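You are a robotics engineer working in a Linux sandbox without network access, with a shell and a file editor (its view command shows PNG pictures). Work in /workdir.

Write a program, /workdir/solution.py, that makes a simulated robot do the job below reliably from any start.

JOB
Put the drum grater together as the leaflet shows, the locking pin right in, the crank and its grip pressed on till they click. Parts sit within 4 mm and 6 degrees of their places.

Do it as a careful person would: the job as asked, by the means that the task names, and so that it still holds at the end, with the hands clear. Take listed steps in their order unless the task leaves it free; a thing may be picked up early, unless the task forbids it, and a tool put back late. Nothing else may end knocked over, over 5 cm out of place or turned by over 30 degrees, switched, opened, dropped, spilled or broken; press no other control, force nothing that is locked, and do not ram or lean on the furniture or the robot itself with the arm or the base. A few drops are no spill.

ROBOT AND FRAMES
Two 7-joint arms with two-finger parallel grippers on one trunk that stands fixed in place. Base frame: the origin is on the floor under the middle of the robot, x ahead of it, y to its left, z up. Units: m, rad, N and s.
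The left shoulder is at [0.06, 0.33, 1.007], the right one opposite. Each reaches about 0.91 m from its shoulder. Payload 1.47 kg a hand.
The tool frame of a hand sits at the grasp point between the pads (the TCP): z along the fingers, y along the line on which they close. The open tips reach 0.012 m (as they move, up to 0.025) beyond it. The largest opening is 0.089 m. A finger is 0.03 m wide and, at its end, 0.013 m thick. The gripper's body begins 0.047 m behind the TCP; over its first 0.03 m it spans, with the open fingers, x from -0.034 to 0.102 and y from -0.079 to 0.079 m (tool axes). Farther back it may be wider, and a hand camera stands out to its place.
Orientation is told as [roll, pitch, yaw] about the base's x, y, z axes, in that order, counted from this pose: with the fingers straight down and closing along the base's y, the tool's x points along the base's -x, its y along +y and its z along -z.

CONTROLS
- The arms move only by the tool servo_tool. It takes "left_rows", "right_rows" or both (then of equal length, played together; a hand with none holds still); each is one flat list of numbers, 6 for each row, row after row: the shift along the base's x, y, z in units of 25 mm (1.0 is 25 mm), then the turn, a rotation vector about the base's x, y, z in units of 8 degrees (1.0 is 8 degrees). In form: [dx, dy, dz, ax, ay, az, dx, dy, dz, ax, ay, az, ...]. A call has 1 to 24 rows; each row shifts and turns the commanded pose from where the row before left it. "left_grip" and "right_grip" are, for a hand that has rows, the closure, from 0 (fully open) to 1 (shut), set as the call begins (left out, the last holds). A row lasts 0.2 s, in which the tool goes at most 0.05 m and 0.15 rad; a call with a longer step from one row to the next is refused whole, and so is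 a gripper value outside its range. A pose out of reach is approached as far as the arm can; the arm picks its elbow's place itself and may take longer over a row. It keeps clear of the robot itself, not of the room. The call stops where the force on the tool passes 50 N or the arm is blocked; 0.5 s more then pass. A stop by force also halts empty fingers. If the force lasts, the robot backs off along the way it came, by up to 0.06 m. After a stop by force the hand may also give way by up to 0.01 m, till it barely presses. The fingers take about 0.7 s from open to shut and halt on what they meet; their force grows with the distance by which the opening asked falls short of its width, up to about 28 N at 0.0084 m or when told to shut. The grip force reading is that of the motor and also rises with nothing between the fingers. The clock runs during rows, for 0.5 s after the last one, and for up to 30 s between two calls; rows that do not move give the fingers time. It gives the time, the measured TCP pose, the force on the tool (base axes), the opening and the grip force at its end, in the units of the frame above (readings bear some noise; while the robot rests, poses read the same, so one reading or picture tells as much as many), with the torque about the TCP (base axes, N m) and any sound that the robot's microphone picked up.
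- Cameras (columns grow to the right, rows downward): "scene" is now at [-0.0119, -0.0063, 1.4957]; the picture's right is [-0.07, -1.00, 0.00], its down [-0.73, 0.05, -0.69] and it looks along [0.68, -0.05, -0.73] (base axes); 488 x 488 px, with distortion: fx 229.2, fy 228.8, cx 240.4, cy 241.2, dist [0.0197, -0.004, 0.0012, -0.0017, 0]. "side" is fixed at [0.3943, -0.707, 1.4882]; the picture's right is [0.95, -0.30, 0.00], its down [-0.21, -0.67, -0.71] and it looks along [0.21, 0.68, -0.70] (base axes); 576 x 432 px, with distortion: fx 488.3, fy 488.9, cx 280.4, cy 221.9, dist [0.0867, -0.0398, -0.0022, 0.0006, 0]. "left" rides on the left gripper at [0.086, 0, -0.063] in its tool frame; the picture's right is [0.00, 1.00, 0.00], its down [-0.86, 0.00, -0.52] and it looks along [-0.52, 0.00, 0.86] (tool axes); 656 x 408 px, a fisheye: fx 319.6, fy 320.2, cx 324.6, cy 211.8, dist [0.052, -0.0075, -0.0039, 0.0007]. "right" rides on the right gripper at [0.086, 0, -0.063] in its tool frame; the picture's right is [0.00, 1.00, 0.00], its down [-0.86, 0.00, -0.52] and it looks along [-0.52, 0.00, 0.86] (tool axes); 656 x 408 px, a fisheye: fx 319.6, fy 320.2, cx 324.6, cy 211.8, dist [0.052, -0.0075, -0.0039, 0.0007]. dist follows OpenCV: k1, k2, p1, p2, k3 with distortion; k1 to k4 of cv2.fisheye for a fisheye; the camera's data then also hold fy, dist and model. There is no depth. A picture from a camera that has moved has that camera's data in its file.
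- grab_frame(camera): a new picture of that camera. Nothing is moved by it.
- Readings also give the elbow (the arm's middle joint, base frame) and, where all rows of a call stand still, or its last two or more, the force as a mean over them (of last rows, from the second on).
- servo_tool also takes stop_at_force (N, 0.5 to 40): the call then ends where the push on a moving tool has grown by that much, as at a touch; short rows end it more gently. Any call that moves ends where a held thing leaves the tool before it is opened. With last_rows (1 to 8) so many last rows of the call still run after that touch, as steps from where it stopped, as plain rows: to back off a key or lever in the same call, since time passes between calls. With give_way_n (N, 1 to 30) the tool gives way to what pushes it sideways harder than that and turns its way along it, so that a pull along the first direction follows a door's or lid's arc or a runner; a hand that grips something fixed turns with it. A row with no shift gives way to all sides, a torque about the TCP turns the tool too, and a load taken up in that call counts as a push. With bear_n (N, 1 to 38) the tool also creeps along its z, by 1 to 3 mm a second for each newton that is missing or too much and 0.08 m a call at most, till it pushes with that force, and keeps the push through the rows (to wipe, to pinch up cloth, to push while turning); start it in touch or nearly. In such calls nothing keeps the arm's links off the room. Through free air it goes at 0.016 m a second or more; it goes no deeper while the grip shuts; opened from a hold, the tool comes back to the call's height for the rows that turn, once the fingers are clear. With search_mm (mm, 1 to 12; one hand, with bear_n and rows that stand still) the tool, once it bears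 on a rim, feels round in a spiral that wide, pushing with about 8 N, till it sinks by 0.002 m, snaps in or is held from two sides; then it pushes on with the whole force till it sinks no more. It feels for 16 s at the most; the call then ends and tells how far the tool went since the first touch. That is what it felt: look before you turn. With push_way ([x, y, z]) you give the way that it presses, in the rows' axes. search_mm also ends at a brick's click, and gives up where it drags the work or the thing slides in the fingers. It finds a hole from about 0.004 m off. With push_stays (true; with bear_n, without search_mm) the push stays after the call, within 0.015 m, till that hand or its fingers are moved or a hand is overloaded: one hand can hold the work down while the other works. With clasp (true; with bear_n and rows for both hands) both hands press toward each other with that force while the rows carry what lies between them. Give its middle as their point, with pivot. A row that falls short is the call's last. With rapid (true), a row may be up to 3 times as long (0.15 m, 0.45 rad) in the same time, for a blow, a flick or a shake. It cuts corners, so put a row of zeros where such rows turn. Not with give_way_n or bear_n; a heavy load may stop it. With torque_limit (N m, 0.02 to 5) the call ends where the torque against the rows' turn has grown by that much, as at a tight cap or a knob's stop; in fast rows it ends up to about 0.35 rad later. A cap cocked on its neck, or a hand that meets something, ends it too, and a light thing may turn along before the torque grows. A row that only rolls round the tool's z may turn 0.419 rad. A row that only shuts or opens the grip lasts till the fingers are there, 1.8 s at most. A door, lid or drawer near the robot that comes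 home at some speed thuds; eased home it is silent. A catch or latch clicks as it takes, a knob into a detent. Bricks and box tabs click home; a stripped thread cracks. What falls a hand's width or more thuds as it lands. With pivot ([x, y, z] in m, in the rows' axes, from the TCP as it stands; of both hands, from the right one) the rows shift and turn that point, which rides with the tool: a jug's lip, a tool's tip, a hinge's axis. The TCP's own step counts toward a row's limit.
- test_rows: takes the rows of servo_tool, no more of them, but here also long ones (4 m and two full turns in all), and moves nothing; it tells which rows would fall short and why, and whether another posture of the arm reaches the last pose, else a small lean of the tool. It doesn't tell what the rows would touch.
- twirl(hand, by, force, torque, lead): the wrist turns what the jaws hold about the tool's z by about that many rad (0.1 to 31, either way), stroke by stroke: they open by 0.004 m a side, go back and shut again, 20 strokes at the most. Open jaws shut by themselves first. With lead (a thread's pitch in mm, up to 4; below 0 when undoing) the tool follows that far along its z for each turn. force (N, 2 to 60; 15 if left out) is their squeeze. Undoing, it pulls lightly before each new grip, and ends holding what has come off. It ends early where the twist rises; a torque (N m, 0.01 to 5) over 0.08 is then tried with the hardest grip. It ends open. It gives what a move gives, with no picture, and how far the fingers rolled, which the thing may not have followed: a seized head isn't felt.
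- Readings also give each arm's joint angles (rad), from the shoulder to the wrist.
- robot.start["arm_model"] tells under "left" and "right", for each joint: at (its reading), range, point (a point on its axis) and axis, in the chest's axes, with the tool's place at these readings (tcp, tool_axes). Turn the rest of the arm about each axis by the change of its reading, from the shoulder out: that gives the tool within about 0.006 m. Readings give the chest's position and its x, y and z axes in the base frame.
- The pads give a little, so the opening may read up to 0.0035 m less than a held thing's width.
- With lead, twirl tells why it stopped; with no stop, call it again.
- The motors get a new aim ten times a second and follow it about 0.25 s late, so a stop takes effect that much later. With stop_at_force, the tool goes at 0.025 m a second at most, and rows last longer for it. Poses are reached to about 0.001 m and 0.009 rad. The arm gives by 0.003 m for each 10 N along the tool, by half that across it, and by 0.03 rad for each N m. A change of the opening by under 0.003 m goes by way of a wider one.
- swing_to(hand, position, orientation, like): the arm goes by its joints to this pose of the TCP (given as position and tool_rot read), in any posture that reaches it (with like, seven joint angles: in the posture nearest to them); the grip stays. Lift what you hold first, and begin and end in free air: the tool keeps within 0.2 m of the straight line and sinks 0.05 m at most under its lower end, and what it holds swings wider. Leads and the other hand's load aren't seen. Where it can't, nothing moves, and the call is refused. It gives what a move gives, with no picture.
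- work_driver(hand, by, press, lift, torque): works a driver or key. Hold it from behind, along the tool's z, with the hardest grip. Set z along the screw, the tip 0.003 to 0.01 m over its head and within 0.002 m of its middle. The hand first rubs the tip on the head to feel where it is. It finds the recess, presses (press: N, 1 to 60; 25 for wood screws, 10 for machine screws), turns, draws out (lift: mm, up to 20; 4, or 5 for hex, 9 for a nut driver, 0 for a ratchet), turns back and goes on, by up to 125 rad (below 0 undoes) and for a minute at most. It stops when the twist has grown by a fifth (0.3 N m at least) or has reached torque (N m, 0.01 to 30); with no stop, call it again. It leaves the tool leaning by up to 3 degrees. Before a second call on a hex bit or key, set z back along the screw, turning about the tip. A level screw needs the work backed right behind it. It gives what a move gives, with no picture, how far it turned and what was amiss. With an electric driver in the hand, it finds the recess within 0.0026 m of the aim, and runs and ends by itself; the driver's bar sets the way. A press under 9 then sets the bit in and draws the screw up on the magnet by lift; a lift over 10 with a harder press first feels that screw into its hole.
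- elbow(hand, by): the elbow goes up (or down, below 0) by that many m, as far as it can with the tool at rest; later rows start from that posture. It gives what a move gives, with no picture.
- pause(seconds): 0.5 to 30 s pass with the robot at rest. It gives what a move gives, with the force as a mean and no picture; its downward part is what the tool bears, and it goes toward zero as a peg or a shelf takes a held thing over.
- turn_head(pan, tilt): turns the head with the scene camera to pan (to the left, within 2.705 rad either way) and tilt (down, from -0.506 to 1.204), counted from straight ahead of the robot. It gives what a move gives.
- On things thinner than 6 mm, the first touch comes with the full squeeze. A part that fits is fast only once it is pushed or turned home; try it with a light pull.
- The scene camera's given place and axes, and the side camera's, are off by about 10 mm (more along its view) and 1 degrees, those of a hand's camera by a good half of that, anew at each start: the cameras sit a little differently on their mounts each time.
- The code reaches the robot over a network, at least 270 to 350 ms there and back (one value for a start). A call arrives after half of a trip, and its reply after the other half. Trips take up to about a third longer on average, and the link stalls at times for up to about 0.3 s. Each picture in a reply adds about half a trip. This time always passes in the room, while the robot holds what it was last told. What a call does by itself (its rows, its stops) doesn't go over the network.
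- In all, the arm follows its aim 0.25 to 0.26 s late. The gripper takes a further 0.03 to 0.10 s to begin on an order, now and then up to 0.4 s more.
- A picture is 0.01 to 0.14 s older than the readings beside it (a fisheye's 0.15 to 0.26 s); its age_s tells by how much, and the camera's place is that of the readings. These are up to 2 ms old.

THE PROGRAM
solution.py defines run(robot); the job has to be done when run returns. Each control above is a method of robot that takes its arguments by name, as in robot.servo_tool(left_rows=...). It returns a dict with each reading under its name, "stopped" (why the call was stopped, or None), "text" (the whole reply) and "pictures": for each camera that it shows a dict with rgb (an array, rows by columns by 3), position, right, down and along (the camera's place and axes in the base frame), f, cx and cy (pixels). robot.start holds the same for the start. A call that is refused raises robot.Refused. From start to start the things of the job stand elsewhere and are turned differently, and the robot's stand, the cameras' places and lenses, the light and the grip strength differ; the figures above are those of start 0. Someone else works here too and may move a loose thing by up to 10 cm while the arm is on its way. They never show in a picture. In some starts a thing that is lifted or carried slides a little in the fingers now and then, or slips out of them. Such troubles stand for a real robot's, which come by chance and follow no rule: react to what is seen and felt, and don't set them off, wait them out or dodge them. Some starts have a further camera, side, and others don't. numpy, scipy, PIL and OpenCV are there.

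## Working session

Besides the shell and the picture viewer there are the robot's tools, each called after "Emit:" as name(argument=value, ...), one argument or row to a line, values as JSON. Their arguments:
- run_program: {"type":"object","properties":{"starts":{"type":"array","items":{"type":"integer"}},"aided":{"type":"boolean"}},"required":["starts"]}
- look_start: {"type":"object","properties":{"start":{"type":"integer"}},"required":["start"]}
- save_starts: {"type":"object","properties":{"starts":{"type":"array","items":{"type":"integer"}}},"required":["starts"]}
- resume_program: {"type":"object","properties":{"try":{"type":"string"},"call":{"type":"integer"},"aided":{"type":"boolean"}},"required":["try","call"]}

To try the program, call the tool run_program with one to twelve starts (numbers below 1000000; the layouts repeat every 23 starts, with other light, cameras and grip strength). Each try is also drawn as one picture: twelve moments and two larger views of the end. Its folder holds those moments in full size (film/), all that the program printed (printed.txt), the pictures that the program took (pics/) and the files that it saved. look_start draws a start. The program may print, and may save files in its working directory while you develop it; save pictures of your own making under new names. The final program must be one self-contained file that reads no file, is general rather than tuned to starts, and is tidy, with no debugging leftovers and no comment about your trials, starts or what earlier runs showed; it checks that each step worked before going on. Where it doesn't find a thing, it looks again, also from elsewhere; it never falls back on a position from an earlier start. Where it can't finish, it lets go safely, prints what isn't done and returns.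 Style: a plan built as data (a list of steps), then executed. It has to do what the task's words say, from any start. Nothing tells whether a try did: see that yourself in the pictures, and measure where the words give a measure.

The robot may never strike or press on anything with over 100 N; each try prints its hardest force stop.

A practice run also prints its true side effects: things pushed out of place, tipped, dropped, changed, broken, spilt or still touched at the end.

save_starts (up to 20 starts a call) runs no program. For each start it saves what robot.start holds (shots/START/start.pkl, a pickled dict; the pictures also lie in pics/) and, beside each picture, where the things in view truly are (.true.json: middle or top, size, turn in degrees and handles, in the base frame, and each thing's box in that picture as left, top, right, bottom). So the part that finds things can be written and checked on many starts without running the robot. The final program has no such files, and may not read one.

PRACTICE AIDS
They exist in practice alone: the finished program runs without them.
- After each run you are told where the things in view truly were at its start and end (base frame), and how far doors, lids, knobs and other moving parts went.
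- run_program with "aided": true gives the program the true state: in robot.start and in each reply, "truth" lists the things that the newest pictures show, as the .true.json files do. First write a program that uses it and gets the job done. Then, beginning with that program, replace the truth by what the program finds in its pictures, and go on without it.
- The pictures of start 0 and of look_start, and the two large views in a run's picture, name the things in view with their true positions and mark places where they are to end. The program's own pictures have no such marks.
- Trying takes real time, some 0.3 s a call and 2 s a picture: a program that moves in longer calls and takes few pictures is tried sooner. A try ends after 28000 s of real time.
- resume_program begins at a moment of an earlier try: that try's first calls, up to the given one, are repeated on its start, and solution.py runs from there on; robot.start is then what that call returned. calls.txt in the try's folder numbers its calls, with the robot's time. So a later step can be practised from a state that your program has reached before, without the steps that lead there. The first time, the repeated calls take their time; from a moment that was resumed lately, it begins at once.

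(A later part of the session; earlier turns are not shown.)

```bash
cd /workdir; cat src/d_*.py src/e_*.py
```

```text
# ------------------------------------------------------------------ vision

COLOURS = {"grey": (0.04, -0.08), "wood": (0.28, -0.42), "red": (1.0, -0.12), "teal": (-0.67, -0.09),
           "orange": (0.65, -0.83), "yellow": (0.24, -1.25)}

FAINT = 2.5


class View:
    """One picture of a hand camera. mounts holds each camera's correction."""

    def __init__(self, picture, hand, tool_pose, opening, mounts):
        self.hand, self.mounts, self.tool = hand, mounts, tool_pose
        self.focal = np.array([picture["f"], picture["fy"]])
        self.centre = np.array([picture["cx"], picture["cy"]])
        self.dist = np.array(picture["dist"][:4])
        axes = np.array([picture["right"], picture["down"], picture["along"]]).T
        self.told = frame(picture["position"], Rotation.from_matrix(axes).as_matrix())
        self.opening = opening
        rgb = np.asarray(picture["rgb"], np.float32)
        self.rgb = cv2.GaussianBlur(rgb, (0, 0), 0.7)
        self.tone = cv2.GaussianBlur(np.sqrt(rgb + 20) * 22, (0, 0), 0.7)
        chroma = np.log(self.rgb[..., ::2] + 8) - np.log(self.rgb[..., 1:2] + 8)
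        nearest = np.argmin([np.sum((chroma - c) ** 2, 2) for c in COLOURS.values()], 0)
        self.painted = {name: (nearest == k).astype(np.uint8) for k, name in enumerate(COLOURS)}
        self.novel = np.ones(rgb.shape[:2], np.uint8)
        self.remask()

    @property
    def camera(self):
        return self.told @ self.mounts[self.hand]

    @property
    def eye(self):
        return self.camera[:3, 3]

    def pixel(self, points):
        ray = apply(inv(self.camera), points)
        off = np.hypot(ray[..., 0], ray[..., 1]) + 1e-12
        theta = np.minimum(np.arctan2(off, ray[..., 2]), 1.5)
        bent = theta * np.polyval(np.r_[self.dist[::-1], 1], theta ** 2)
        return ray[..., :2] * (bent / off)[..., None] * self.focal + self.centre

    def remask(self):
        """Marks the pixels that show the room, not the fingers or the lens's rim."""
        rows, columns = np.indices(self.rgb.shape[:2])
        free = np.hypot(columns - self.centre[0], rows - self.centre[1]) < 350
        free[:3] = free[-3:] = free[:, :3] = free[:, -3:] = False
        self.free = free.astype(np.uint8)
        for box in finger_boxes(self.opening):
            hull = cv2.convexHull(self.pixel(apply(self.tool, corners(box))).astype(np.int32))
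            cv2.fillConvexPoly(self.free, hull, 0)
            cv2.polylines(self.free, [hull], True, 0, 9)

    def blind_to(self, things):
        """A copy of the view in which the edges of these (shape, pose) pairs count for nothing."""
        view = copy(self)
        view.novel = np.ones_like(self.novel)
        for shape, pose in things:
            i = shape.outline(apply(inv(pose), self.eye))
            dashes = shape.points[i, None] + shape.tangents[i, None] * [[-shape.step / 2], [shape.step / 2]]
            dashes = self.pixel(apply(pose, dashes)).round().astype(np.int32, order="C")
            cv2.polylines(view.novel, dashes, False, 0, 4)
            if shape.patterned and len(i):
                cv2.fillConvexPoly(view.novel, cv2.convexHull(dashes.reshape(-1, 2)), 0)
        return view

    def shows(self, pixels):
        return sample(self.free, pixels, cv2.INTER_NEAREST) > 0

    def steps(self, pixels, normals, reach):
        """Offsets and heights of the strongest steps in tone along each normal."""
        offsets = np.arange(-reach - 1, reach + 1.01, 0.5)
        scan = pixels[:, None] + offsets[:, None] * normals[:, None]
        beside = normals[:, None, ::-1] * [1.5, -1.5]
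        tone = sum(sample(self.tone, scan + side * beside, cv2.INTER_CUBIC) for side in (-1, 0, 1)) / 3
        slope = tone[:, 2:] - tone[:, :-2]
        grey = slope.mean(2)
        slope = np.sqrt(grey ** 2 + 2 * np.sum((slope - grey[..., None]) ** 2, 2))
        before, here, after = slope[:, :-2], slope[:, 1:-1], slope[:, 2:]
        height = here * (here > before) * (here >= after) * sample(self.novel, scan[:, 2:-2], cv2.INTER_NEAREST)
        place = offsets[2:-2] + 0.25 * (before - after) / np.minimum(before - 2 * here + after, -1e-6)
        best = np.argsort(-height, 1)[:, :6]
        height = np.take_along_axis(height, best, 1)
        return np.where(height > 0, np.take_along_axis(place, best, 1), 0), height


def sample(image, pixels, how=cv2.INTER_LINEAR):
    grid = pixels.astype(np.float32)
    if grid.ndim == 2:
        return cv2.remap(image, grid[None], None, how)[0] if len(grid) else np.zeros((0,) + image.shape[2:])
    return cv2.remap(image, grid, None, how)


class Atlas:
    """What several views show of level edges, by place, height and direction."""
    WAYS = 8
    LAYER = TRAY_FLOOR

    def __init__(self, views, low, high, cell):
        self.low, self.cell = np.array(low), cell
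        self.size = np.ceil((np.array(high) - low) / cell).astype(int)
        self.views, self.layers, self.sheets = views, {}, []
        for view in views:
            grain = (view.eye[2] - TABLE) / 330
            across = np.arange(-480, 480) * grain
            ground = np.stack(np.broadcast_arrays(view.eye[0] + across[:, None], view.eye[1] + across, TABLE), 2)
            pixels = view.pixel(ground)
            tone = sample(view.tone, pixels)
            dx, dy = cv2.Sobel(tone, -1, 0, 1) / 8, cv2.Sobel(tone, -1, 1, 0) / 8
            xx, yy, xy = (dx * dx).mean(2), (dy * dy).mean(2), (dx * dy).mean(2)
            power = np.hypot(xx - yy, 2 * xy)
            edge = power / (power + FAINT ** 2) * sample(view.novel, pixels)
            way = np.arctan2(2 * xy, xx - yy)
            slant = np.hypot(across[:, None], across) / (330 * grain)
            trust = (cv2.erode(sample(view.free, pixels), np.ones((5, 5))) / (1 + slant ** 4)).astype(np.float32)
            spread = np.ones((int(2.2 * cell / grain) | 1,) * 2, np.uint8)
            maps = [cv2.dilate(edge * np.maximum(np.cos(way - 2 * np.pi * k / self.WAYS), 0).astype(np.float32) ** 2,
                               spread) for k in range(self.WAYS)]
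            clutter = cv2.blur(sum(maps) / self.WAYS, (15, 15))
            maps = [np.maximum(m - clutter, 0) * trust for m in maps] + [trust]
            self.sheets.append((view, grain, [(m * 255).astype(np.uint8) for m in maps]))

    def flatten(self, view, grain, image, z):
        """A view's top-down image, resampled on the atlas's grid at height z."""
        scale = (view.eye[2] - TABLE) / max(view.eye[2] - z, 0.01) / grain
        start = (self.low - view.eye[:2]) * scale + 480
        warp = np.array([[scale * self.cell, 0, start[1]], [0, scale * self.cell, start[0]]])
        return cv2.warpAffine(image, warp, tuple(self.size[::-1]), flags=cv2.INTER_LINEAR | cv2.WARP_INVERSE_MAP)

    def layer(self, level):
        if level not in self.layers:
            total = np.zeros((self.WAYS + 1, *self.size), np.float32)
            for view, grain, maps in self.sheets:
                for k, image in enumerate(maps):
                    total[k] += self.flatten(view, grain, image, TABLE + level * self.LAYER)
            self.layers[level] = (total[:-1] * 255 / (total[-1] + 100)).astype(np.uint8)
        return self.layers[level]

    def painted(self, colour, z):
        """The share of the views that show this colour, by place at height z."""
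        votes = seen = 0
        for view in self.views:
            pixels = view.pixel(np.dstack([self.places(), np.full(self.size, z)]))
            free = sample(view.free, pixels, cv2.INTER_NEAREST)
            votes, seen = votes + free * sample(view.painted[colour], pixels), seen + free
        return votes / np.maximum(seen, 1)

    def places(self):
        return self.low + np.stack(np.indices(self.size), 2) * self.cell

    def match(self, shape, rest, span, floors, allowed, count):
        """The best (score, pose) pairs for a shape that rests as given, turned by up to span; floors: in layers."""
        i = shape.outline(apply(inv(rest), UP * 3))
        tangents = shape.tangents[i] @ rest[:3, :3].T
        weights = shape.weights[i] * (np.abs(tangents[:, 2]) < 0.5)
        points = apply(rest, shape.points[i])
        if shape.clear:
            weights *= np.where(points[:, 2] > points[:, 2].max() / 2, 1, 0.2)
        chosen = np.searchsorted(np.cumsum(weights), (np.arange(71) + 0.5) / 71 * weights.sum())
        points, tangents = points[chosen], tangents[chosen]
        levels = np.round(points[:, 2] / self.LAYER).astype(int)
        pad = int(np.hypot(points[:, 0], points[:, 1]).max() / self.cell) + 2
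        stack = {level: np.pad(sum(self.layer(level + floor) * (floors == floor) for floor in np.unique(floors)),
                               ((0, 0), (pad, pad), (pad, pad))) for level in set(levels)}
        best, best_yaw = np.zeros(self.size, np.uint16), np.zeros(self.size)
        for yaw in np.linspace(0, span, int(np.radians(span) * max(pad, 14) / 1.6) + 1, endpoint=False):
            cells = np.round(apply(rz(yaw), points)[:, :2] / self.cell).astype(int) + pad
            ways = np.degrees(np.arctan2(tangents[:, 1], tangents[:, 0])) + yaw + 90
            ways = np.round(ways / 180 * self.WAYS).astype(int) % self.WAYS
            total = np.zeros(self.size, np.uint16)
            for level, way, (x, y) in zip(levels, ways, cells):
                total += stack[level][way, x:x + self.size[0], y:y + self.size[1]]
            best_yaw[total > best] = yaw
            np.maximum(best, total, out=best)
        score, found = best / (255 * len(points)) * allowed, []
        for _ in range(count):
            x, y = np.unravel_index(score.argmax(), score.shape)
            place = np.r_[self.low + np.array([x, y]) * self.cell, TABLE + self.LAYER * floors[x, y]]
            found.append((score[x, y], frame(place) @ rz(best_yaw[x, y]) @ rest))
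            near = max(5, pad // 2)
            score[max(x - near, 0):x + near, max(y - near, 0):y + near] = 0
        return found


@dataclass
class Guess:
    """A shape's pose being fitted. slack: its freedom (mm, degrees) along axes."""
    shape: Shape
    pose: np.ndarray
    views: list
    slack: tuple = (20, 20, 0.01, 0.01, 0.01, 20)
    axes: np.ndarray = field(default_factory=lambda: np.eye(3))
    covers: np.ndarray = field(default_factory=lambda: np.zeros((0, 3, 3)))
    pivot: np.ndarray = None
    score: float = 0
    seen: float = 0

    @property
    def evidence(self):
        return (self.score - 0.3) * self.seen

    @property
    def centre(self):
        return apply(self.pose, self.shape.middle if self.pivot is None else self.pivot)

    def visible(self, view):
        i = self.shape.outline(apply(inv(self.pose), view.eye))
        i = i[view.shows(view.pixel(apply(self.pose, self.shape.points[i])))]
        return i[~hidden(view.eye, apply(self.pose, self.shape.points[i]), self.covers)]


def fit(guesses, blurs=(3, 2, 1.3, 0.9), mounts=None):
    """Pulls the shapes' edges onto the pictures' edges, and with mounts the cameras too."""
    units = np.r_[[MM] * 3, [np.radians(1)] * 3]
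    count = 6 * len(guesses)
    slack = np.r_[np.ravel([g.slack for g in guesses]), [6, 6, 8, 0.7, 0.7, 0.7] * 2 if mounts else []]
    moved = np.zeros(len(slack))
    if mounts:
        moved[count:] = np.ravel([np.r_[mounts[h][:3, 3], rotvec(mounts[h])] / units for h in HANDS])
    shown = {}
    for turn_number, blur in enumerate(blurs):
        rows = []
        for n, guess in enumerate(guesses):
            for view in guess.views:
                if turn_number % 3 == 0:
                    shown[n, view] = guess.visible(view)
                i = shown[n, view]
                if len(i) < 5:
                    continue
                points = apply(guess.pose, guess.shape.points[i])
                pixels = view.pixel(points)
                flow = (view.pixel(points + 1e-5 * np.eye(3)[:, None]) - pixels) / 1e-5
                along = np.einsum("dnk,nd->nk", flow, guess.shape.tangents[i] @ guess.pose[:3, :3].T)
                normals = unit(along)[:, ::-1] * [1, -1]
                pull = np.einsum("dnk,nk->nd", flow, normals)
                slopes = np.zeros((len(i), len(slack)))
                slopes[:, 6 * n:6 * n + 6] = np.c_[pull @ guess.axes,
                                                   np.cross(points - guess.centre, pull) @ guess.axes] * units
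                if mounts:
                    k, axes = count + 6 * HANDS.index(view.hand), view.camera[:3, :3]
                    slopes[:, k:k + 6] = -np.c_[pull @ axes, np.cross(points - view.eye, pull) @ axes] * units
                weights = guess.shape.weights[i] * np.minimum(np.linalg.norm(along, axis=1) / 1200, 1)
                rows.append((slopes, *view.steps(pixels, normals, np.ceil(2.5 * blur) + 1), weights,
                             np.full(len(i), n)))
        if not rows:
            return
        slopes, offsets, heights, weights, owner = (np.concatenate(column) for column in zip(*rows))
        clearness = heights ** 2 / (heights ** 2 + FAINT ** 2)
        change = np.zeros(len(slack))
        for _ in range(8):
            belief = clearness * np.exp(-0.5 * ((offsets - (slopes @ change)[:, None]) / blur) ** 2)
            share = belief / (belief.sum(1, keepdims=True) + 0.15) * weights[:, None] / 10
            change = np.linalg.solve(slopes.T @ (slopes * share.sum(1)[:, None]) + np.diag(slack ** -2.0),
                                     slopes.T @ (share * offsets).sum(1) - moved / slack ** 2)
        moved += change
        for n, guess in enumerate(guesses):
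            step = change[6 * n:6 * n + 6] * units
            guess.pose = shifted(about(guess.centre, turn(guess.axes @ step[3:])) @ guess.pose, guess.axes @ step[:3])
            guess.seen = weights[owner == n].sum()
            guess.score = (weights * belief.max(1))[owner == n].sum() / (guess.seen + 5)
        for k, hand in enumerate(HANDS if mounts else ()):
            step = change[count + 6 * k:count + 6 * k + 6] * units
            mounts[hand] = mounts[hand] @ frame(step[:3]) @ turn(step[3:])


# ------------------------------------------------------------------- parts

@dataclass
class Grasp:
    """The tool's pose in the part's frame. A rough grasp will do to shift the part, not to fit it."""
    pose: np.ndarray
    width: float
    opening: float
    cost: float = 0
    rough: bool = False

    def fits(self, opening):
        """Whether fingers that shut to this opening have the part between them."""
        return -GIVE < opening - self.width < (11 if self.rough else 1.2) * MM


def pinches(spots, azimuths, width, bites, tilts=range(-180, 180, 15), rolls=(0, -12, 12, -24, 24),
            place=np.eye(4), cost=0, rough=False):
    """Grasps with the pads on a spot and the tips a bite beyond it; first listed is best."""
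    found = []
    for spot, azimuth, bite, tilt, roll in itertools.product(spots, azimuths, bites, tilts, rolls):
        pads = place @ tool(np.array(spot) * MM, azimuth, tilt) @ rx(roll)
        price = (cost + 0.03 * length(np.subtract(spot, spots[0])) + 0.12 * (bites[0] - bite)
                 + (3 + abs(roll) / 6 if roll else 0))
        found.append(Grasp(pads @ at(0, 0, bite - tip_depth(width * MM) / MM), width * MM,
                           min(OPEN, (width + 14 + 0.3 * abs(roll)) * MM), price, rough or roll != 0))
    return found


def rough_pinches(axis, width, bites, *spots):
    """Grasps from all round that close along one of the part's axes, to take it up after a fall."""
    across = {"x": rz(90), "y": np.eye(4), "z": rx(90)}[axis]
    return [grasp for spot in spots for grasp in pinches(
        [(0, 0, 0)], (0, 180), width, bites, rolls=(0,), place=at(*spot) @ across, cost=2, rough=True)]


def crank_pinches(side):
    """Grasps on the crank's arm as it lies on one side; to fit it, the hand keeps away from the hub."""
    spot, place, found = [(-4.8, 8.5 * side, 0)], rx(-90 * side), []
    for way in (1, -1):
        azimuth, cost = [-90 * side * way], 1 - way
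        found += pinches(spot, azimuth, 12, (6,), (0,), place=place, cost=cost)
        found += pinches(spot, azimuth, 12, (5,), (15 * way,), place=place, cost=cost)
        found += pinches(spot, azimuth, 12, (4, 0), (-30, -15, 15, 30), place=place, cost=2, rough=True)
    return found


@dataclass
class Part:
    """How a part can lie, look and be held.

    rests, falls: (turn, yaw span) of the ways it lies as laid out, and may lie after a fall;
    stages: turns in which to let go of a fallen part that one move can't stand up;
    twins: turns that leave it the same; doubles: turns that leave it nearly so;
    cores: inner points that show its colour; holes: (frame, radius) of its dark spots;
    hinge: the point that it swings about once it is fitted.
    """
    name: str
    rests: list
    grasps: list
    twins: list = field(default_factory=lambda: [np.eye(4)])
    doubles: list = ()
    falls: list = ()
    stages: list = ()
    colour: str = None
    cores: tuple = ()
    holes: tuple = ()
    hinge: np.ndarray = None

    def __post_init__(self):
        self.shape = SHAPES[self.name]
        self.rests, self.falls = ([(self.resting(turned), span) for turned, span in ways]
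                                  for ways in (self.rests, self.falls))

    def bottom(self, pose):
        return apply(pose, self.shape.points)[:, 2].min()

    def resting(self, turned):
        """The part turned so, with its middle over the origin and its lowest point at height 0."""
        turned = frame(axes=turned[:3, :3])
        x, y, _ = apply(turned, self.shape.middle)
        return shifted(turned, [-x, -y, -self.bottom(turned)])

    def levelled(self, pose):
        """The same pose; a round part is spun to have its z axis upwards."""
        return pose @ rx(np.degrees(np.arctan2(-pose[2, 1], pose[2, 2]))) if self.twins is SPINS else pose

    @cached_property
    def tools(self):
        return np.array([grasp.pose for grasp in self.grasps])

    @cached_property
    def rough(self):
        return np.array([grasp.rough for grasp in self.grasps])

    @cached_property
    def costs(self):
        return np.array([grasp.cost for grasp in self.grasps])


UPRIGHT = np.eye(4)
HALF_TURNS = [rz(0), rz(180)]
SQUARE = (0, 90, 180, 270)
SPINS = [rx(degrees) for degrees in range(0, 360, 10)]
HUB = np.array([0, 0, 31]) * MM
KEYS = [Grasp(tool(np.array([24, 0, 45.6]) * MM, way), 0, 0) for way in SQUARE]

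PARTS = {part.name: part for part in [
    Part("foot", [(UPRIGHT, 360)],
         pinches([(24, 0, 33)], SQUARE, 48, (10, 4), range(-45, 46, 15), (0,), rough=True)),
    Part("tub", [(UPRIGHT, 180)],
         pinches([(0, 0, 42), (0, 20, 42), (0, -20, 42)], (90, 270), 56, (12, 6))
         + rough_pinches("y", 2, (7, 2), (0, 53, 42), (0, -53, 42))
         + rough_pinches("x", 55, (8,), *itertools.product([0], (38, -38), (38, 12)))
         + rough_pinches("z", 50, (8,), *itertools.product((16, -16), (40, -40), [25])),
         HALF_TURNS, falls=[(ry(92), 360), (rx(180), 180), (rx(92), 360)], stages=[ry(30), ry(-30), rx(92), rx(-92)]),
    Part("column", [(UPRIGHT, 90)],
         pinches([(0, 0, 81)], SQUARE, 30, (13, 4, 0))
         + [grasp for axis in "xy" for grasp in rough_pinches(axis, 30, (8, 2), (0, 0, 48), (0, 0, 15))],
         HALF_TURNS, [rz(90), at(0, 0, 96) @ rx(180), at(0, 0, 96) @ rx(180) @ rz(90)], [(ry(90), 180)],
         holes=[(rz(way) @ at(0, -15, 79.5) @ rx(90), 4.5) for way in (0, 180)]),
    Part("housing", [(UPRIGHT, 360)],
         pinches([(0, 0, 111), (0, 0, 115)], SQUARE, 43.6, (10, 5))
         + rough_pinches("x", 41, (8,), (0, 0, 16))
         + rough_pinches("y", 59.4, (10,), (26, 0, 66.5), (-26, 0, 66.5)),
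         doubles=[rz(180), at(0, 0, 133) @ rx(180), at(0, 0, 133) @ ry(180)],
         falls=[(rx(84), 360), (rx(96), 360), (ry(90), 360)],
         colour="teal", cores=[(30, 0, 66), (-25, 0, 80), (0, 0, 100), (0, 0, 25)]),
    Part("pin", [(UPRIGHT, 360)],
         pinches([(-26, 0, 0)], (180,), 15.6, (1.5,), (-18,), (0,))
         + pinches([(-23, 0, 0)], (0, 180), 15.6, (1.5,), (0, 18), (0,), cost=1)
         + rough_pinches("y", 15.6, (1.5,), (-23, 0, 0), (-35, 0, 0), (-12, 0, 0)),
         SPINS, [at(-46, 0, 0) @ rz(180)], colour="red", cores=[(-35, 0, 0), (-23, 0, 0), (-11, 0, 0)]),
    Part("drum", [(UPRIGHT, 360)],
         pinches([(-63, 0, 0)], (180,), 46.6, (13.5,), (0, -15), (0,))
         + pinches([(-15, 0, 0)], (0, 180), 46.6, (10,), range(-45, 46, 15), cost=1)
         + rough_pinches("y", 46.6, (8,), (15, 0, 0)),
         SPINS, [at(-30, 0, 0) @ rz(180)], [(ry(-90), 0)]),
    Part("crank", [(rx(90), 360), (rx(-90), 360)],
         crank_pinches(1) + crank_pinches(-1)
         + rough_pinches("z", 23.4, (0, -3), (-20, 0, 31)) + rough_pinches("z", 7.4, (0, -2), (17, 0, -31))
         + rough_pinches("y", 14, (4, 0), (-4.8, 0, 0)),
         [about(HUB, spin) for spin in SPINS], falls=[(ry(-79), 360), (ry(107), 360)], hinge=HUB,
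         colour="grey", cores=[(-5, 0, 0), (-8, 0, 31), (-5, 0, -31)]),
    Part("grip", [(UPRIGHT, 180)],
         pinches([(5.2, 0, 0)], (0,), 23.2, (2.3,), (-15,), (0,))
         + pinches([(0, 0, 0)], (0, 180), 23.2, (2,), (0, 15), (0,), cost=1)
         + rough_pinches("y", 23.2, (0, -2), (10, 0, 0), (-10, 0, 0)) + rough_pinches("x", 38, (0, -2), (0, 0, 0)),
         SPINS, [rz(180)], [(ry(-90), 0)],
         colour="yellow", cores=[(0, 0, 0), (10, 0, 0), (-8, 0, 3)], holes=[(at(-19, 0, 0) @ ry(-90), 4.7)]),
    Part("hopper", [(UPRIGHT, 180)],
         pinches([(0, 0, 28), (15, 0, 28), (-15, 0, 28)], (0, 180), 58, (10, 5))
         + rough_pinches("y", 53.5, (6,), (12, 0, 6), (-12, 0, 6))
         + rough_pinches("x", 53.4, (8,), *itertools.product([0], (15, -15), (0, -5))),
         HALF_TURNS, falls=[(rx(180), 180), (rx(94.6), 360)], stages=[ry(75), ry(-75), rx(30), rx(-30)]),
    Part("pusher", [(UPRIGHT, 90)],
         pinches([(0, 0, 71)], range(0, 360, 30), 23, (10, 5))
         + [grasp for axis in "xy" for grasp in rough_pinches(axis, 34.4, (8, 2), (0, 0, 30), (0, 0, 46))],
         [rz(way) for way in SQUARE], falls=[(ry(90), 360)],
         colour="orange", cores=[(0, 0, 15), (0, 0, 40), (0, 0, 68)]),
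]}


def tinted(part, pose, views):
    """The share of the part's core points that show its colour."""
    votes = []
    for view in views if part.colour else ():
        pixels = view.pixel(apply(pose, np.array(part.cores) * MM))
        votes.extend(sample(view.painted[part.colour], pixels[view.shows(pixels)]))
    return np.mean(votes) if votes else 1


def hollowness(part, pose, views):
    """The evidence that dark spots lie where the part's holes should."""
    ring = np.array([rz(way)[:3, 0] for way in range(0, 360, 45)])
    total = 0
    for (place, radius), view in itertools.product(part.holes, views):
        hole = pose @ place
        sight = view.eye - hole[:3, 3]
        facing = unit(sight) @ hole[:3, 2]
        pixels = view.pixel(apply(hole, np.vstack([0.3 * ring, 1.9 * ring]) * radius * MM))
        if facing > 0.25 and view.shows(pixels).all():
            light = sample(view.rgb, pixels).sum(1)
            contrast = 1 - np.sort(light[:8])[:3].mean() / np.sort(light[8:])[2]
            total += (np.clip(contrast / 0.25, 0, 1) - 0.5) * facing * 12 / length(sight)
    return total
```

```bash
cd /workdir; cat src/f_*.py src/g_*.py
```

```text
# ------------------------------------------------------------------- scene

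TRAYS = ("left tray", "right tray")
SURE = 0.6
BELIEVABLE = 0.42
PLAUSIBLE = 0.33
LEANING = (20, 20, 8, 10, 10, 20)
LEANS = [np.eye(4)] + [tip(degrees) for tip in (rx, ry) for degrees in (20, -20, 40, -40)]
SLIDES = [at(x, 0, z) @ ry(pitch) for x, z, pitch in ((0, 0, 0), (6, 0, 0), (-6, 0, 0), (0, 6, 0), (0, -5, 0), (0, 12, 0),
                                                      (0, 0, 8), (0, 0, -8), (0, 0, 18), (0, 0, -18))]
SKEWS = [at(0, 0, z) @ rx(roll) @ ry(pitch) for z in (0, 6) for roll, pitch in (
    (0, 0), (8, 0), (-8, 0), (16, 0), (-16, 0), (24, 0), (-24, 0), (0, 30), (0, -30), (0, 45), (0, -45))]


def shape_of(name):
    return SHAPES[name.split()[-1]]


def nearest_views(views, point, count=5):
    showing = [view for view in views if view.shows(view.pixel(point[None]))[0]] or views
    return sorted(showing, key=lambda view: length(view.eye - point))[:count]


def merit(part, guess):
    """How well a guess bears out the part's edges and colour; nothing if there is none, or it sinks into the table."""
    if guess.pose is None or part.bottom(guess.pose) < TABLE - 5 * MM:
        return 0
    return guess.score * (0.5 + 0.5 * min(1, tinted(part, guess.pose, guess.views) / 0.7))


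class Scene:
    """Where everything is believed to be.

    poses: the things on the table; views: the pictures that showed them there; seats: the fitted parts,
    in the foot's frame; marks: the first sightings, which the cameras are calibrated on;
    handled: the parts that may no longer lie the way they were laid out; whereabouts: the poses that parts last had.
    """

    def __init__(self, mounts):
        self.mounts = mounts
        self.poses = {}
        self.views = {}
        self.seats = {}
        self.marks = {}
        self.handled = set()
        self.whereabouts = {}
        self.close_ups = Counter()
        self.footprints = []
        self.cradles = []

    def loose(self):
        return [name for name in PARTS if name in self.poses and name != "foot" and name not in self.seats]

    def pose(self, name):
        return self.poses["foot"] @ self.seats[name] if name in self.seats else self.poses[name]

    def clouds(self, skip=()):
        clouds = {name: apply(self.pose(name), shape_of(name).cloud)
                  for name in {*self.poses, *self.seats} if name not in skip}
        return {name: cloud[cloud[:, 2] > TABLE + 2 * TRAY_FLOOR] if name in TRAYS else cloud
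                for name, cloud in clouds.items()}

    def beyond_rim(self, places):
        """The distance of places from the nearest tray's rim; below 0 on a tray."""
        distances = []
        for name in TRAYS:
            pose = self.poses[name]
            outside = np.abs((places - pose[:2, 3]) @ pose[:2, :2]) - [0.111, 0.151]
            distances.append(np.linalg.norm(np.maximum(outside, 0), axis=-1) + np.minimum(outside.max(-1), 0))
        return np.min(distances, 0) - 0.017

    def floor(self, places):
        return TABLE + TRAY_FLOOR * (self.beyond_rim(places) < 0)

    def on_table(self, places):
        """How far places lie inside the hull of all that was seen standing on the table."""
        hull = cv2.convexHull(np.vstack(self.footprints).astype(np.float32))
        return np.array([cv2.pointPolygonTest(hull, (float(x), float(y)), True) for x, y in places])

    def covers(self, skip, held=()):
        """The triangles that may hide a part: the assembly's, and those of held (name, pose) pairs."""
        pairs = [(name, self.pose(name)) for name in ("foot", *self.seats) if name not in skip] + list(held)
        return np.vstack([apply(pose, SHAPES[name].triangles) for name, pose in pairs if not SHAPES[name].clear]
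                         + [np.zeros((0, 3, 3))])

    def take_in(self, views):
        """Finds the trays, the leaflet and the foot, and calibrates the cameras on them."""
        atlas = Atlas(views, (0.3, -0.75), (1.15, 0.65), 5 * MM)
        level, ahead = np.zeros(atlas.size, int), atlas.places()[..., 0]
        trays = [pose for _, pose in atlas.match(SHAPES["tray"], UPRIGHT, 180, level, ahead < 0.95, 2)]
        behind = ahead - np.mean([pose[0, 3] for pose in trays]) - 0.24
        found = dict(zip(TRAYS, sorted(trays, key=lambda pose: -pose[1, 3])))
        found["foot"] = atlas.match(SHAPES["foot"], UPRIGHT, 360, level, behind < -0.03, 1)[0][1]
        guesses = {name: Guess(shape_of(name), pose, views) for name, pose in found.items()}
        fit(list(guesses.values()), (8, 8, 6, 4, 3, 2, 1.5), self.mounts)
        pose = atlas.match(SHAPES["leaflet"], rz(-20), 40, level, np.abs(behind) < 0.13, 1)[0][1]
        guesses["leaflet"] = Guess(SHAPES["leaflet"], pose, views)
        fit([guesses["leaflet"]], (8, 6, 4, 3, 2))
        for view in views:
            view.remask()
        for name, guess in guesses.items():
            if guess.score < BELIEVABLE:
                raise Setback(f"the {name} was not found")
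        for name, guess in guesses.items():
            self.poses[name], self.views[name] = guess.pose, views

    def calibrate(self, views):
        """Refines the cameras and all poses together, and notes the table's known extent."""
        self.marks = {name: Guess(shape_of(name), pose, nearest_views(views, pose[:3, 3], 8))
                      for name, pose in self.poses.items() if name != "leaflet"}
        fit(list(self.marks.values()), (2, 1.5, 1.1, 0.9), self.mounts)
        for name, guess in self.marks.items():
            self.poses[name] = guess.pose
            cloud = apply(guess.pose, guess.shape.cloud)
            self.footprints.append(cloud[cloud[:, 2] < TABLE + 0.015, :2])
        self.footprints.append(apply(self.poses["leaflet"], np.array([[0, -0.21, 0], [0, 0.21, 0]]))[:, :2])
        self.cradles = [self.poses[name][:2, 3] for name in ("drum", "grip") if name in self.poses]

    def recalibrate(self, name, view):
        """Adds one of a camera's first near views to the calibration, if its part has not moved yet."""
        mark = self.marks.get(name)
        if mark and self.close_ups[view.hand] < 3 and apart(mark.pose, self.poses[name])[0] < 3 * MM:
            self.close_ups[view.hand] += 1
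            mark.views.append(view)
            fit(list(self.marks.values()), (3, 2, 1.3, 0.9), self.mounts)

    def atlas(self, views, around=None, reach=0.15):
        far = self.poses["leaflet"][0, 3] + 0.1
        low, high = ((0.33, -0.72), (far, 0.66)) if around is None else (around[:2] - reach, around[:2] + reach)
        return Atlas(views, low, high, 2.5 * MM)

    def candidates(self, name, atlas, rests, lifts=(0,), count=6, margin=np.inf):
        """Poses in which the part might lie in one of these ways, best first.

        lifts: how many of the atlas's layers it may lie above the table or tray;
        margin: how far it may lie outside the table's known extent, unless it shows its colour.
        """
        part, places = PARTS[name], np.dstack([atlas.places(), np.zeros(atlas.size)])
        local = apply(inv(self.poses["leaflet"]), places)
        allowed = (local[..., 0] < 0) | (np.abs(local[..., 1]) > 0.21)
        floors = (self.beyond_rim(places[..., :2]) < 0).astype(int)
        if part.colour:
            painted = sum(atlas.painted(part.colour, TABLE + height) > 0.45 for height in (0.012, 0.028, 0.05, 0.08))
            allowed &= cv2.dilate(painted.astype(np.uint8), np.ones((15, 15))) > 0
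        if margin < np.inf and part.colour in (None, "grey"):
            allowed &= self.on_table(places[..., :2].reshape(-1, 2)).reshape(atlas.size) > -margin
        found = [match for (rest, span), lift in itertools.product(rests, lifts)
                 for match in atlas.match(part.shape, rest, span, np.maximum(floors, lift), allowed, count)]
        return [pose for score, pose in sorted(found, key=lambda match: -match[0]) if score > 0]

    def best_fit(self, name, poses, views, slack=Guess.slack):
        """The best of these poses once fitted, with the part's doubles ruled in or out."""
        part = PARTS[name]

        def fitted(guesses, blurs):
            for guess in guesses:
                fit([guess], blurs)
                guess.pose = part.levelled(guess.pose)
            return sorted(guesses, key=lambda guess: -merit(part, guess))

        guesses = [Guess(part.shape, pose, nearest_views(views, apply(pose, part.shape.middle)), slack)
                   for pose in poses]
        if not guesses:
            return Guess(part.shape, None, [])
        if slack is LEANING:
            guesses = fitted(guesses, (6, 4, 3))[:10]
        best = fitted(guesses, (4, 2.5, 1.5, 1))[0]
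        lowest_allowed = part.bottom(best.pose) - 5 * MM
        doubles = [pose for pose in (best.pose @ turned for turned in part.doubles) if pose[2, 2] > -0.7
                   and 0 < part.bottom(pose) - lowest_allowed < (np.inf if slack is LEANING else 10 * MM)]
        if not doubles:
            return best
        return max(fitted([replace(best, pose=pose) for pose in (best.pose, *doubles)], (2, 1.3, 0.9, 0.9)),
                   key=lambda guess: guess.evidence + hollowness(part, guess.pose, guess.views))

    def search(self, name, atlas, poses):
        """The best pose, and its merit, for a part that lies as laid out: at one of these poses or elsewhere."""
        best = self.best_fit(name, poses + self.candidates(name, atlas, PARTS[name].rests), atlas.views)
        return best.pose, merit(PARTS[name], best)

    def search_fallen(self, name, views, poses, near):
        """The same for a part that may have fallen: it may lie flat in any way, or lean on something near."""
        part, ways = PARTS[name], PARTS[name].rests + PARTS[name].falls
        known = [(shape_of(other), self.pose(other)) for other in {*self.poses, *self.seats} - {name}]
        blind = [view.blind_to(known) for view in views]
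        poses = poses + self.candidates(name, self.atlas(blind, None if views[1:] else near), ways, margin=0.035)
        flat = self.best_fit(name, poses, blind)
        if views[1:] and merit(part, flat) < 0.68:
            leans = [(part.resting(lean @ way), 360) for way, _ in ways for lean in LEANS]
            poses = poses[:8] + self.candidates(name, self.atlas(blind, near), leans, range(0, 18, 3), 1, 0.035)[:70]
        else:
            poses = poses[:1] + [flat.pose] * bool(poses)
        leaning = self.best_fit(name, poses, blind, LEANING)
        best = leaning if merit(part, leaning) > merit(part, flat) + 0.03 else flat
        if best.pose is None:
            return None, 0
        whole = replace(best, views=nearest_views(views, best.centre))
        fit([whole], (2, 1.3, 1))
        return whole.pose, (2 * merit(part, best) + merit(part, whole)) / 3

    def find_parts(self, atlas):
        """Finds the loose parts, first those that lie as they were laid out, and gives each find's merit."""
        names = [name for name in PARTS if name != "foot" and name not in self.seats]
        before = {name: [self.lose(name, self.poses[name])] if name in self.poses else [] for name in names}
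        merits = {}
        for name in names:
            self.views[name] = atlas.views
            if name not in self.handled:
                pose, belief = self.search(name, atlas, before[name])
                if belief > (SURE if self.marks else BELIEVABLE):
                    self.poses[name], merits[name] = pose, belief
        for name in sorted(set(names) - set(merits), key=lambda name: (not before[name], name)):
            near = self.whereabouts.get(name, self.poses["foot"])[:3, 3]
            pose, merits[name] = self.search_fallen(name, atlas.views, before[name], near) if self.marks else (None, 0)
            if merits[name] > (BELIEVABLE if PARTS[name].colour in (None, "grey") else PLAUSIBLE):
                self.poses[name] = pose
                self.handled.add(name)
        return merits

    def lose(self, name, pose):
        """Forgets where a loose part lies, but not the pose that it last had."""
        self.poses.pop(name, None)
        self.whereabouts[name] = pose
        return pose

    def in_place(self, name, view):
        """The part's fit to a view where it is believed to lie, and whether that bears the belief out."""
        guess = Guess(SHAPES[name], self.poses[name], [view], slack=(1.5, 1.5, 0.01, 0.01, 0.01, 1.5))
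        fit([guess], (5, 3, 2, 1.3, 1))
        return guess, merit(PARTS[name], guess) > PLAUSIBLE and apart(guess.pose, self.poses[name])[0] < 4 * MM

    def confirm(self, name, view):
        """Refines a part's pose from a near view, and tells whether it lies about where it was."""
        part, before = PARTS[name], self.poses[name]
        still, unmoved = self.in_place(name, view)
        if not unmoved or merit(part, still) < SURE:
            finds = [self.search(name, self.atlas([view], before[:3, 3]), [still.pose])]
            if name in self.handled and not unmoved:
                finds.append(self.search_fallen(name, [view], [still.pose], before[:3, 3]))
            pose, belief = max(finds, key=lambda find: find[1])
            if belief < PLAUSIBLE:
                raise Setback(f"the {name} is not where it was")
            if not unmoved or belief > merit(part, still) + 0.1:
                self.poses[name], self.views[name] = pose, [view]
                return False
        self.recalibrate(name, view)
        self.views[name] = self.views[name] + [view]
        slack = LEANING if name in self.handled and self.views[name][4:] else Guess.slack
        self.poses[name] = self.best_fit(name, [before], self.views[name], slack).pose
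        return apart(self.poses[name], before)[1] < 15

    def fit_held(self, name, hold, view):
        """The part's pose in the tool frame, and the fit's merit; it may have slid between the pads."""
        part = PARTS[name]
        pads = np.array([0, 0, tip_depth(view.opening) - 0.012])

        def fitted(slides, slack):
            guesses = [Guess(part.shape, view.tool @ about(pads, slide) @ hold, [view], slack, view.tool[:3, :3],
                             pivot=apply(inv(hold), pads)) for slide in slides]
            fit(guesses, (6, 4, 3, 2, 1.3, 1))
            return max(guesses, key=lambda guess: guess.score)

        best = fitted(SLIDES[:1], (1.5, 0.5, 0.6, 0.7, 1.5, 1))
        for slides, slack in ((SLIDES, (2, 0.5, 2, 0.7, 2, 1)), (SKEWS, (3, 3, 3, 3, 3, 3))):
            if slides is SLIDES or best.score < 0.5:
                rival = fitted(slides, slack)
                best = rival if rival.score > best.score + 0.05 else best
        return inv(view.tool) @ best.pose, merit(part, best)

    def refit_foot(self, view):
        """Finds the foot again after it was slid to about where it is believed to be."""
        near = [self.poses["foot"] @ about([0.024, 0, 0], rz(yaw)) for yaw in (0, -6, 6)]
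        guesses = [Guess(SHAPES["foot"], pose, [view]) for pose in near]
        fit(guesses, (8, 6, 4, 3, 2, 1.3, 1))
        best = max(guesses, key=lambda guess: guess.score)
        if best.score < BELIEVABLE:
            raise Setback("the foot is not where it was slid to")
        self.poses["foot"], self.views["foot"] = best.pose, [view]

    def fit_assembly(self, views, held=(), skip=(), starts=None, slack=(2, 2, 0.01, 0.01, 0.01, 1)):
        """Refines the foot's pose from the foot and all that is on it, and tells whether they show."""
        members = {"foot": np.eye(4), **self.seats}
        shape = Shape(*[apply(seat, rings) for name, seat in members.items() for rings in SHAPES[name].lofts
                        if name not in skip and not SHAPES[name].clear], step=3.5 * MM)
        guesses = [Guess(shape, pose, views, slack, covers=self.covers(members, held))
                   for pose in starts or [self.poses["foot"]]]
        fit(guesses, (5, 3, 2, 1.3, 1))
        best = max(guesses, key=lambda guess: guess.score)
        if best.score > PLAUSIBLE:
            self.poses["foot"] = best.pose
        return best.score > PLAUSIBLE

    def find_assembly(self, atlas):
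        """Searches the atlas for the foot with what is on it."""
        views = nearest_views(atlas.views, self.poses["foot"][:3, 3], 4)
        starts = [self.poses["foot"], *self.candidates("foot", atlas, PARTS["foot"].rests)[:2]]
        if not self.fit_assembly(views, starts=starts, slack=Guess.slack):
            raise Setback("the foot was not found")
        self.views["foot"] = atlas.views

    def measure(self, name, starts, views, play, held=()):
        """The best fit of a part on the assembly, from these poses; play: its freedom in the foot's axes."""
        part, covers = PARTS[name], self.covers([name], held)
        play = play if part.hinge is None else (play[0], 0.5, 0.5, 8, 0.5, 0.5)
        guesses = [Guess(part.shape, pose, views, play, self.poses["foot"][:3, :3], covers, part.hinge)
                   for pose in starts]
        if len(guesses) > 4:
            fit(guesses, (6, 4))
            guesses = guesses[:1] + sorted(guesses[1:], key=lambda guess: -guess.score)[:3]
        fit(guesses, (4, 3, 2, 1.3, 1))
        return max(guesses, key=lambda guess: guess.score + 0.03 * (guess is guesses[0]))

    def seat(self, step):
        return self.pose(step.on) @ step.seat

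    def way(self, step):
        return self.poses["foot"][:3, :3] @ step.way

    def sight_seat(self, step, view, held):
        """Where a view shows the step's seat to be, going by the part that it is on, which may lean."""
        if not self.fit_assembly([view], held):
            raise Setback("the foot is not where it was")
        base = self.measure(step.on, [self.pose(step.on)], [view], (1.2, 1.2, 0.01, 0.2, 0.2, 1.5), held)
        return base.pose @ step.seat if base.score > BELIEVABLE else self.seat(step)

    def sight_part(self, step, views):
        """The pose that fits a part best in its seat or on the way in, how far off it is, and its merit."""
        name, part = step.part, PARTS[step.part]
        self.fit_assembly(views, [(name, self.seat(step))] * (part.hinge is None), [name])
        seat = self.seat(step)
        starts = [shifted(seat, -self.way(step) * back * MM) for back in range(0, int(step.mouth) + 1, 5)]
        if part.hinge is not None:
            starts = [start @ twin for start in starts[:3:2] for twin in part.twins]
        best = self.measure(name, starts, views, (*np.where(step.way, 2.5, 0.8), 1.5, 1.5, 1.5))
        return best.pose, length(best.centre - replace(best, pose=seat).centre), merit(part, best)

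# --------------------------------------------------------------------- rig

FINGERS_DOWN = np.diag([-1.0, 1.0, -1.0])


class Rig:
    """The robot's controls in terms of poses.

    aim: each hand's commanded pose; holds: the width that a hand has between its fingers;
    clicked: the parts that were heard to click.
    """

    def __init__(self, robot):
        self.robot, self.reading = robot, robot.start
        self.holds, self.pressed, self.clicked = {}, None, set()
        self.aim = {hand: self.pose(hand) for hand in HANDS}
        self.mounts = {hand: np.eye(4) for hand in HANDS}

    def pose(self, hand):
        turned = Rotation.from_euler("xyz", self.reading[hand + "_tool_rot"]).as_matrix()
        return frame(self.reading[hand + "_position"], turned @ FINGERS_DOWN)

    def opening(self, hand):
        return min(OPEN, max(0, self.reading[hand + "_grip_width"]))

    def twist(self, hand):
        return np.degrees(self.reading[hand + "_joint angles"][6])

    def force(self, hand):
        return np.array(self.reading[hand + "_ft_force"])

    def call(self, control, **arguments):
        """Runs a control, and tells whether it was stopped early."""
        try:
            self.reading = getattr(self.robot, control)(**arguments)
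        except self.robot.Refused as refusal:
            raise Setback(f"{control} was refused: {refusal}") from None
        if any(text.startswith("heard") and ("snap" in text or "click" in text)
               for text in self.reading["text"].splitlines()):
            self.clicked.add(self.pressed)
        return self.reading["stopped"]

    def listen_for(self, name):
        """From now on a click is taken to be this part's."""
        self.pressed = name
        self.clicked.discard(name)

    def rows(self, hand, poses):
        return [float(value) for before, after in zip([self.aim[hand], *poses], poses)
                for value in np.r_[(after - before)[:3, 3] / 0.025, rotvec(after @ inv(before)) / np.radians(8)]]

    def follow(self, paths, opening=None, **options):
        """Plays a path for each given hand together, and tells why they stopped, if they did."""
        count = max(len(poses) for poses in paths.values())
        paths = {hand: [*poses, *[poses[-1]] * (count - len(poses))] for hand, poses in paths.items()}
        if opening is not None:
            options.update({hand + "_grip": float(np.clip(1 - opening / OPEN, 0, 1)) for hand in paths})
        for first in range(0, count, 24):
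            piece = {hand: poses[first:first + 24] for hand, poses in paths.items()}
            stopped = self.call("servo_tool", **{hand + "_rows": self.rows(hand, piece[hand]) for hand in piece},
                                **options)
            yielding = stopped or "bear_n" in options or "give_way_n" in options
            for hand in HANDS if stopped else piece:
                self.aim[hand] = self.pose(hand) if yielding else piece[hand][-1]
            self.check_holds()
            if stopped:
                return stopped
        return None

    def check_holds(self):
        for hand, width in self.holds.items():
            if self.opening(hand) < width - GIVE or f"({hand} hand): the held thing left" in str(self.reading["stopped"]):
                del self.holds[hand]
                raise Setback(f"the part slipped in the {hand} hand")

    def go(self, hand, goal, step=0.02, **options):
        return self.follow({hand: line(self.aim[hand], goal, step)}, **options)

    def stay(self, hand, rows=1, **options):
        return self.follow({hand: [self.aim[hand]] * rows}, **options)

    def reaches(self, hand, poses):
        picked = np.unique(np.linspace(0, len(poses) - 1, 24).round().astype(int))
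        try:
            reply = self.robot.test_rows(**{hand + "_rows": self.rows(hand, [poses[i] for i in picked])})
        except self.robot.Refused:
            return False
        return "fall short" not in reply["text"]

    def raise_elbow(self, hand):
        """Lifts an elbow that has drifted aside, so that the arm stays above what stands beside the robot."""
        _, lean, swivel = self.reading[hand + "_joint angles"][:3]
        if abs(swivel) > 0.7 or abs(np.sin(lean) * np.sin(swivel)) > 0.12:
            self.call("elbow", hand=hand, by=0.3)

    def wound(self, hand):
        return abs(self.reading[hand + "_joint angles"][2]) > 1.6

    def unwind(self, hand, pose):
        """Takes the pose by the joints, in the arm's plain elbow-up posture, if there is a way."""
        angles = Rotation.from_matrix(pose[:3, :3] @ FINGERS_DOWN).as_euler("xyz")
        with suppress(Setback):
            self.call("swing_to", hand=hand, position=pose[:3, 3].tolist(), orientation=angles.tolist(),
                      like=[0, 0, 0, 1.87, 0, 1.27, float(np.radians(wrist(hand, pose)[1]))])
        self.aim[hand] = self.pose(hand)

    def look(self, *hands):
        """A view from each given hand, once the arms have settled."""
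        self.call("pause", seconds=0.5)
        self.check_holds()
        views = []
        for hand in hands:
            self.aim[hand] = self.pose(hand)
            views.append(self.view(hand, self.robot.grab_frame(camera=hand)))
        return views

    def view(self, hand, reply):
        return View(reply["pictures"][hand], hand, self.pose(hand), self.opening(hand), self.mounts)
```

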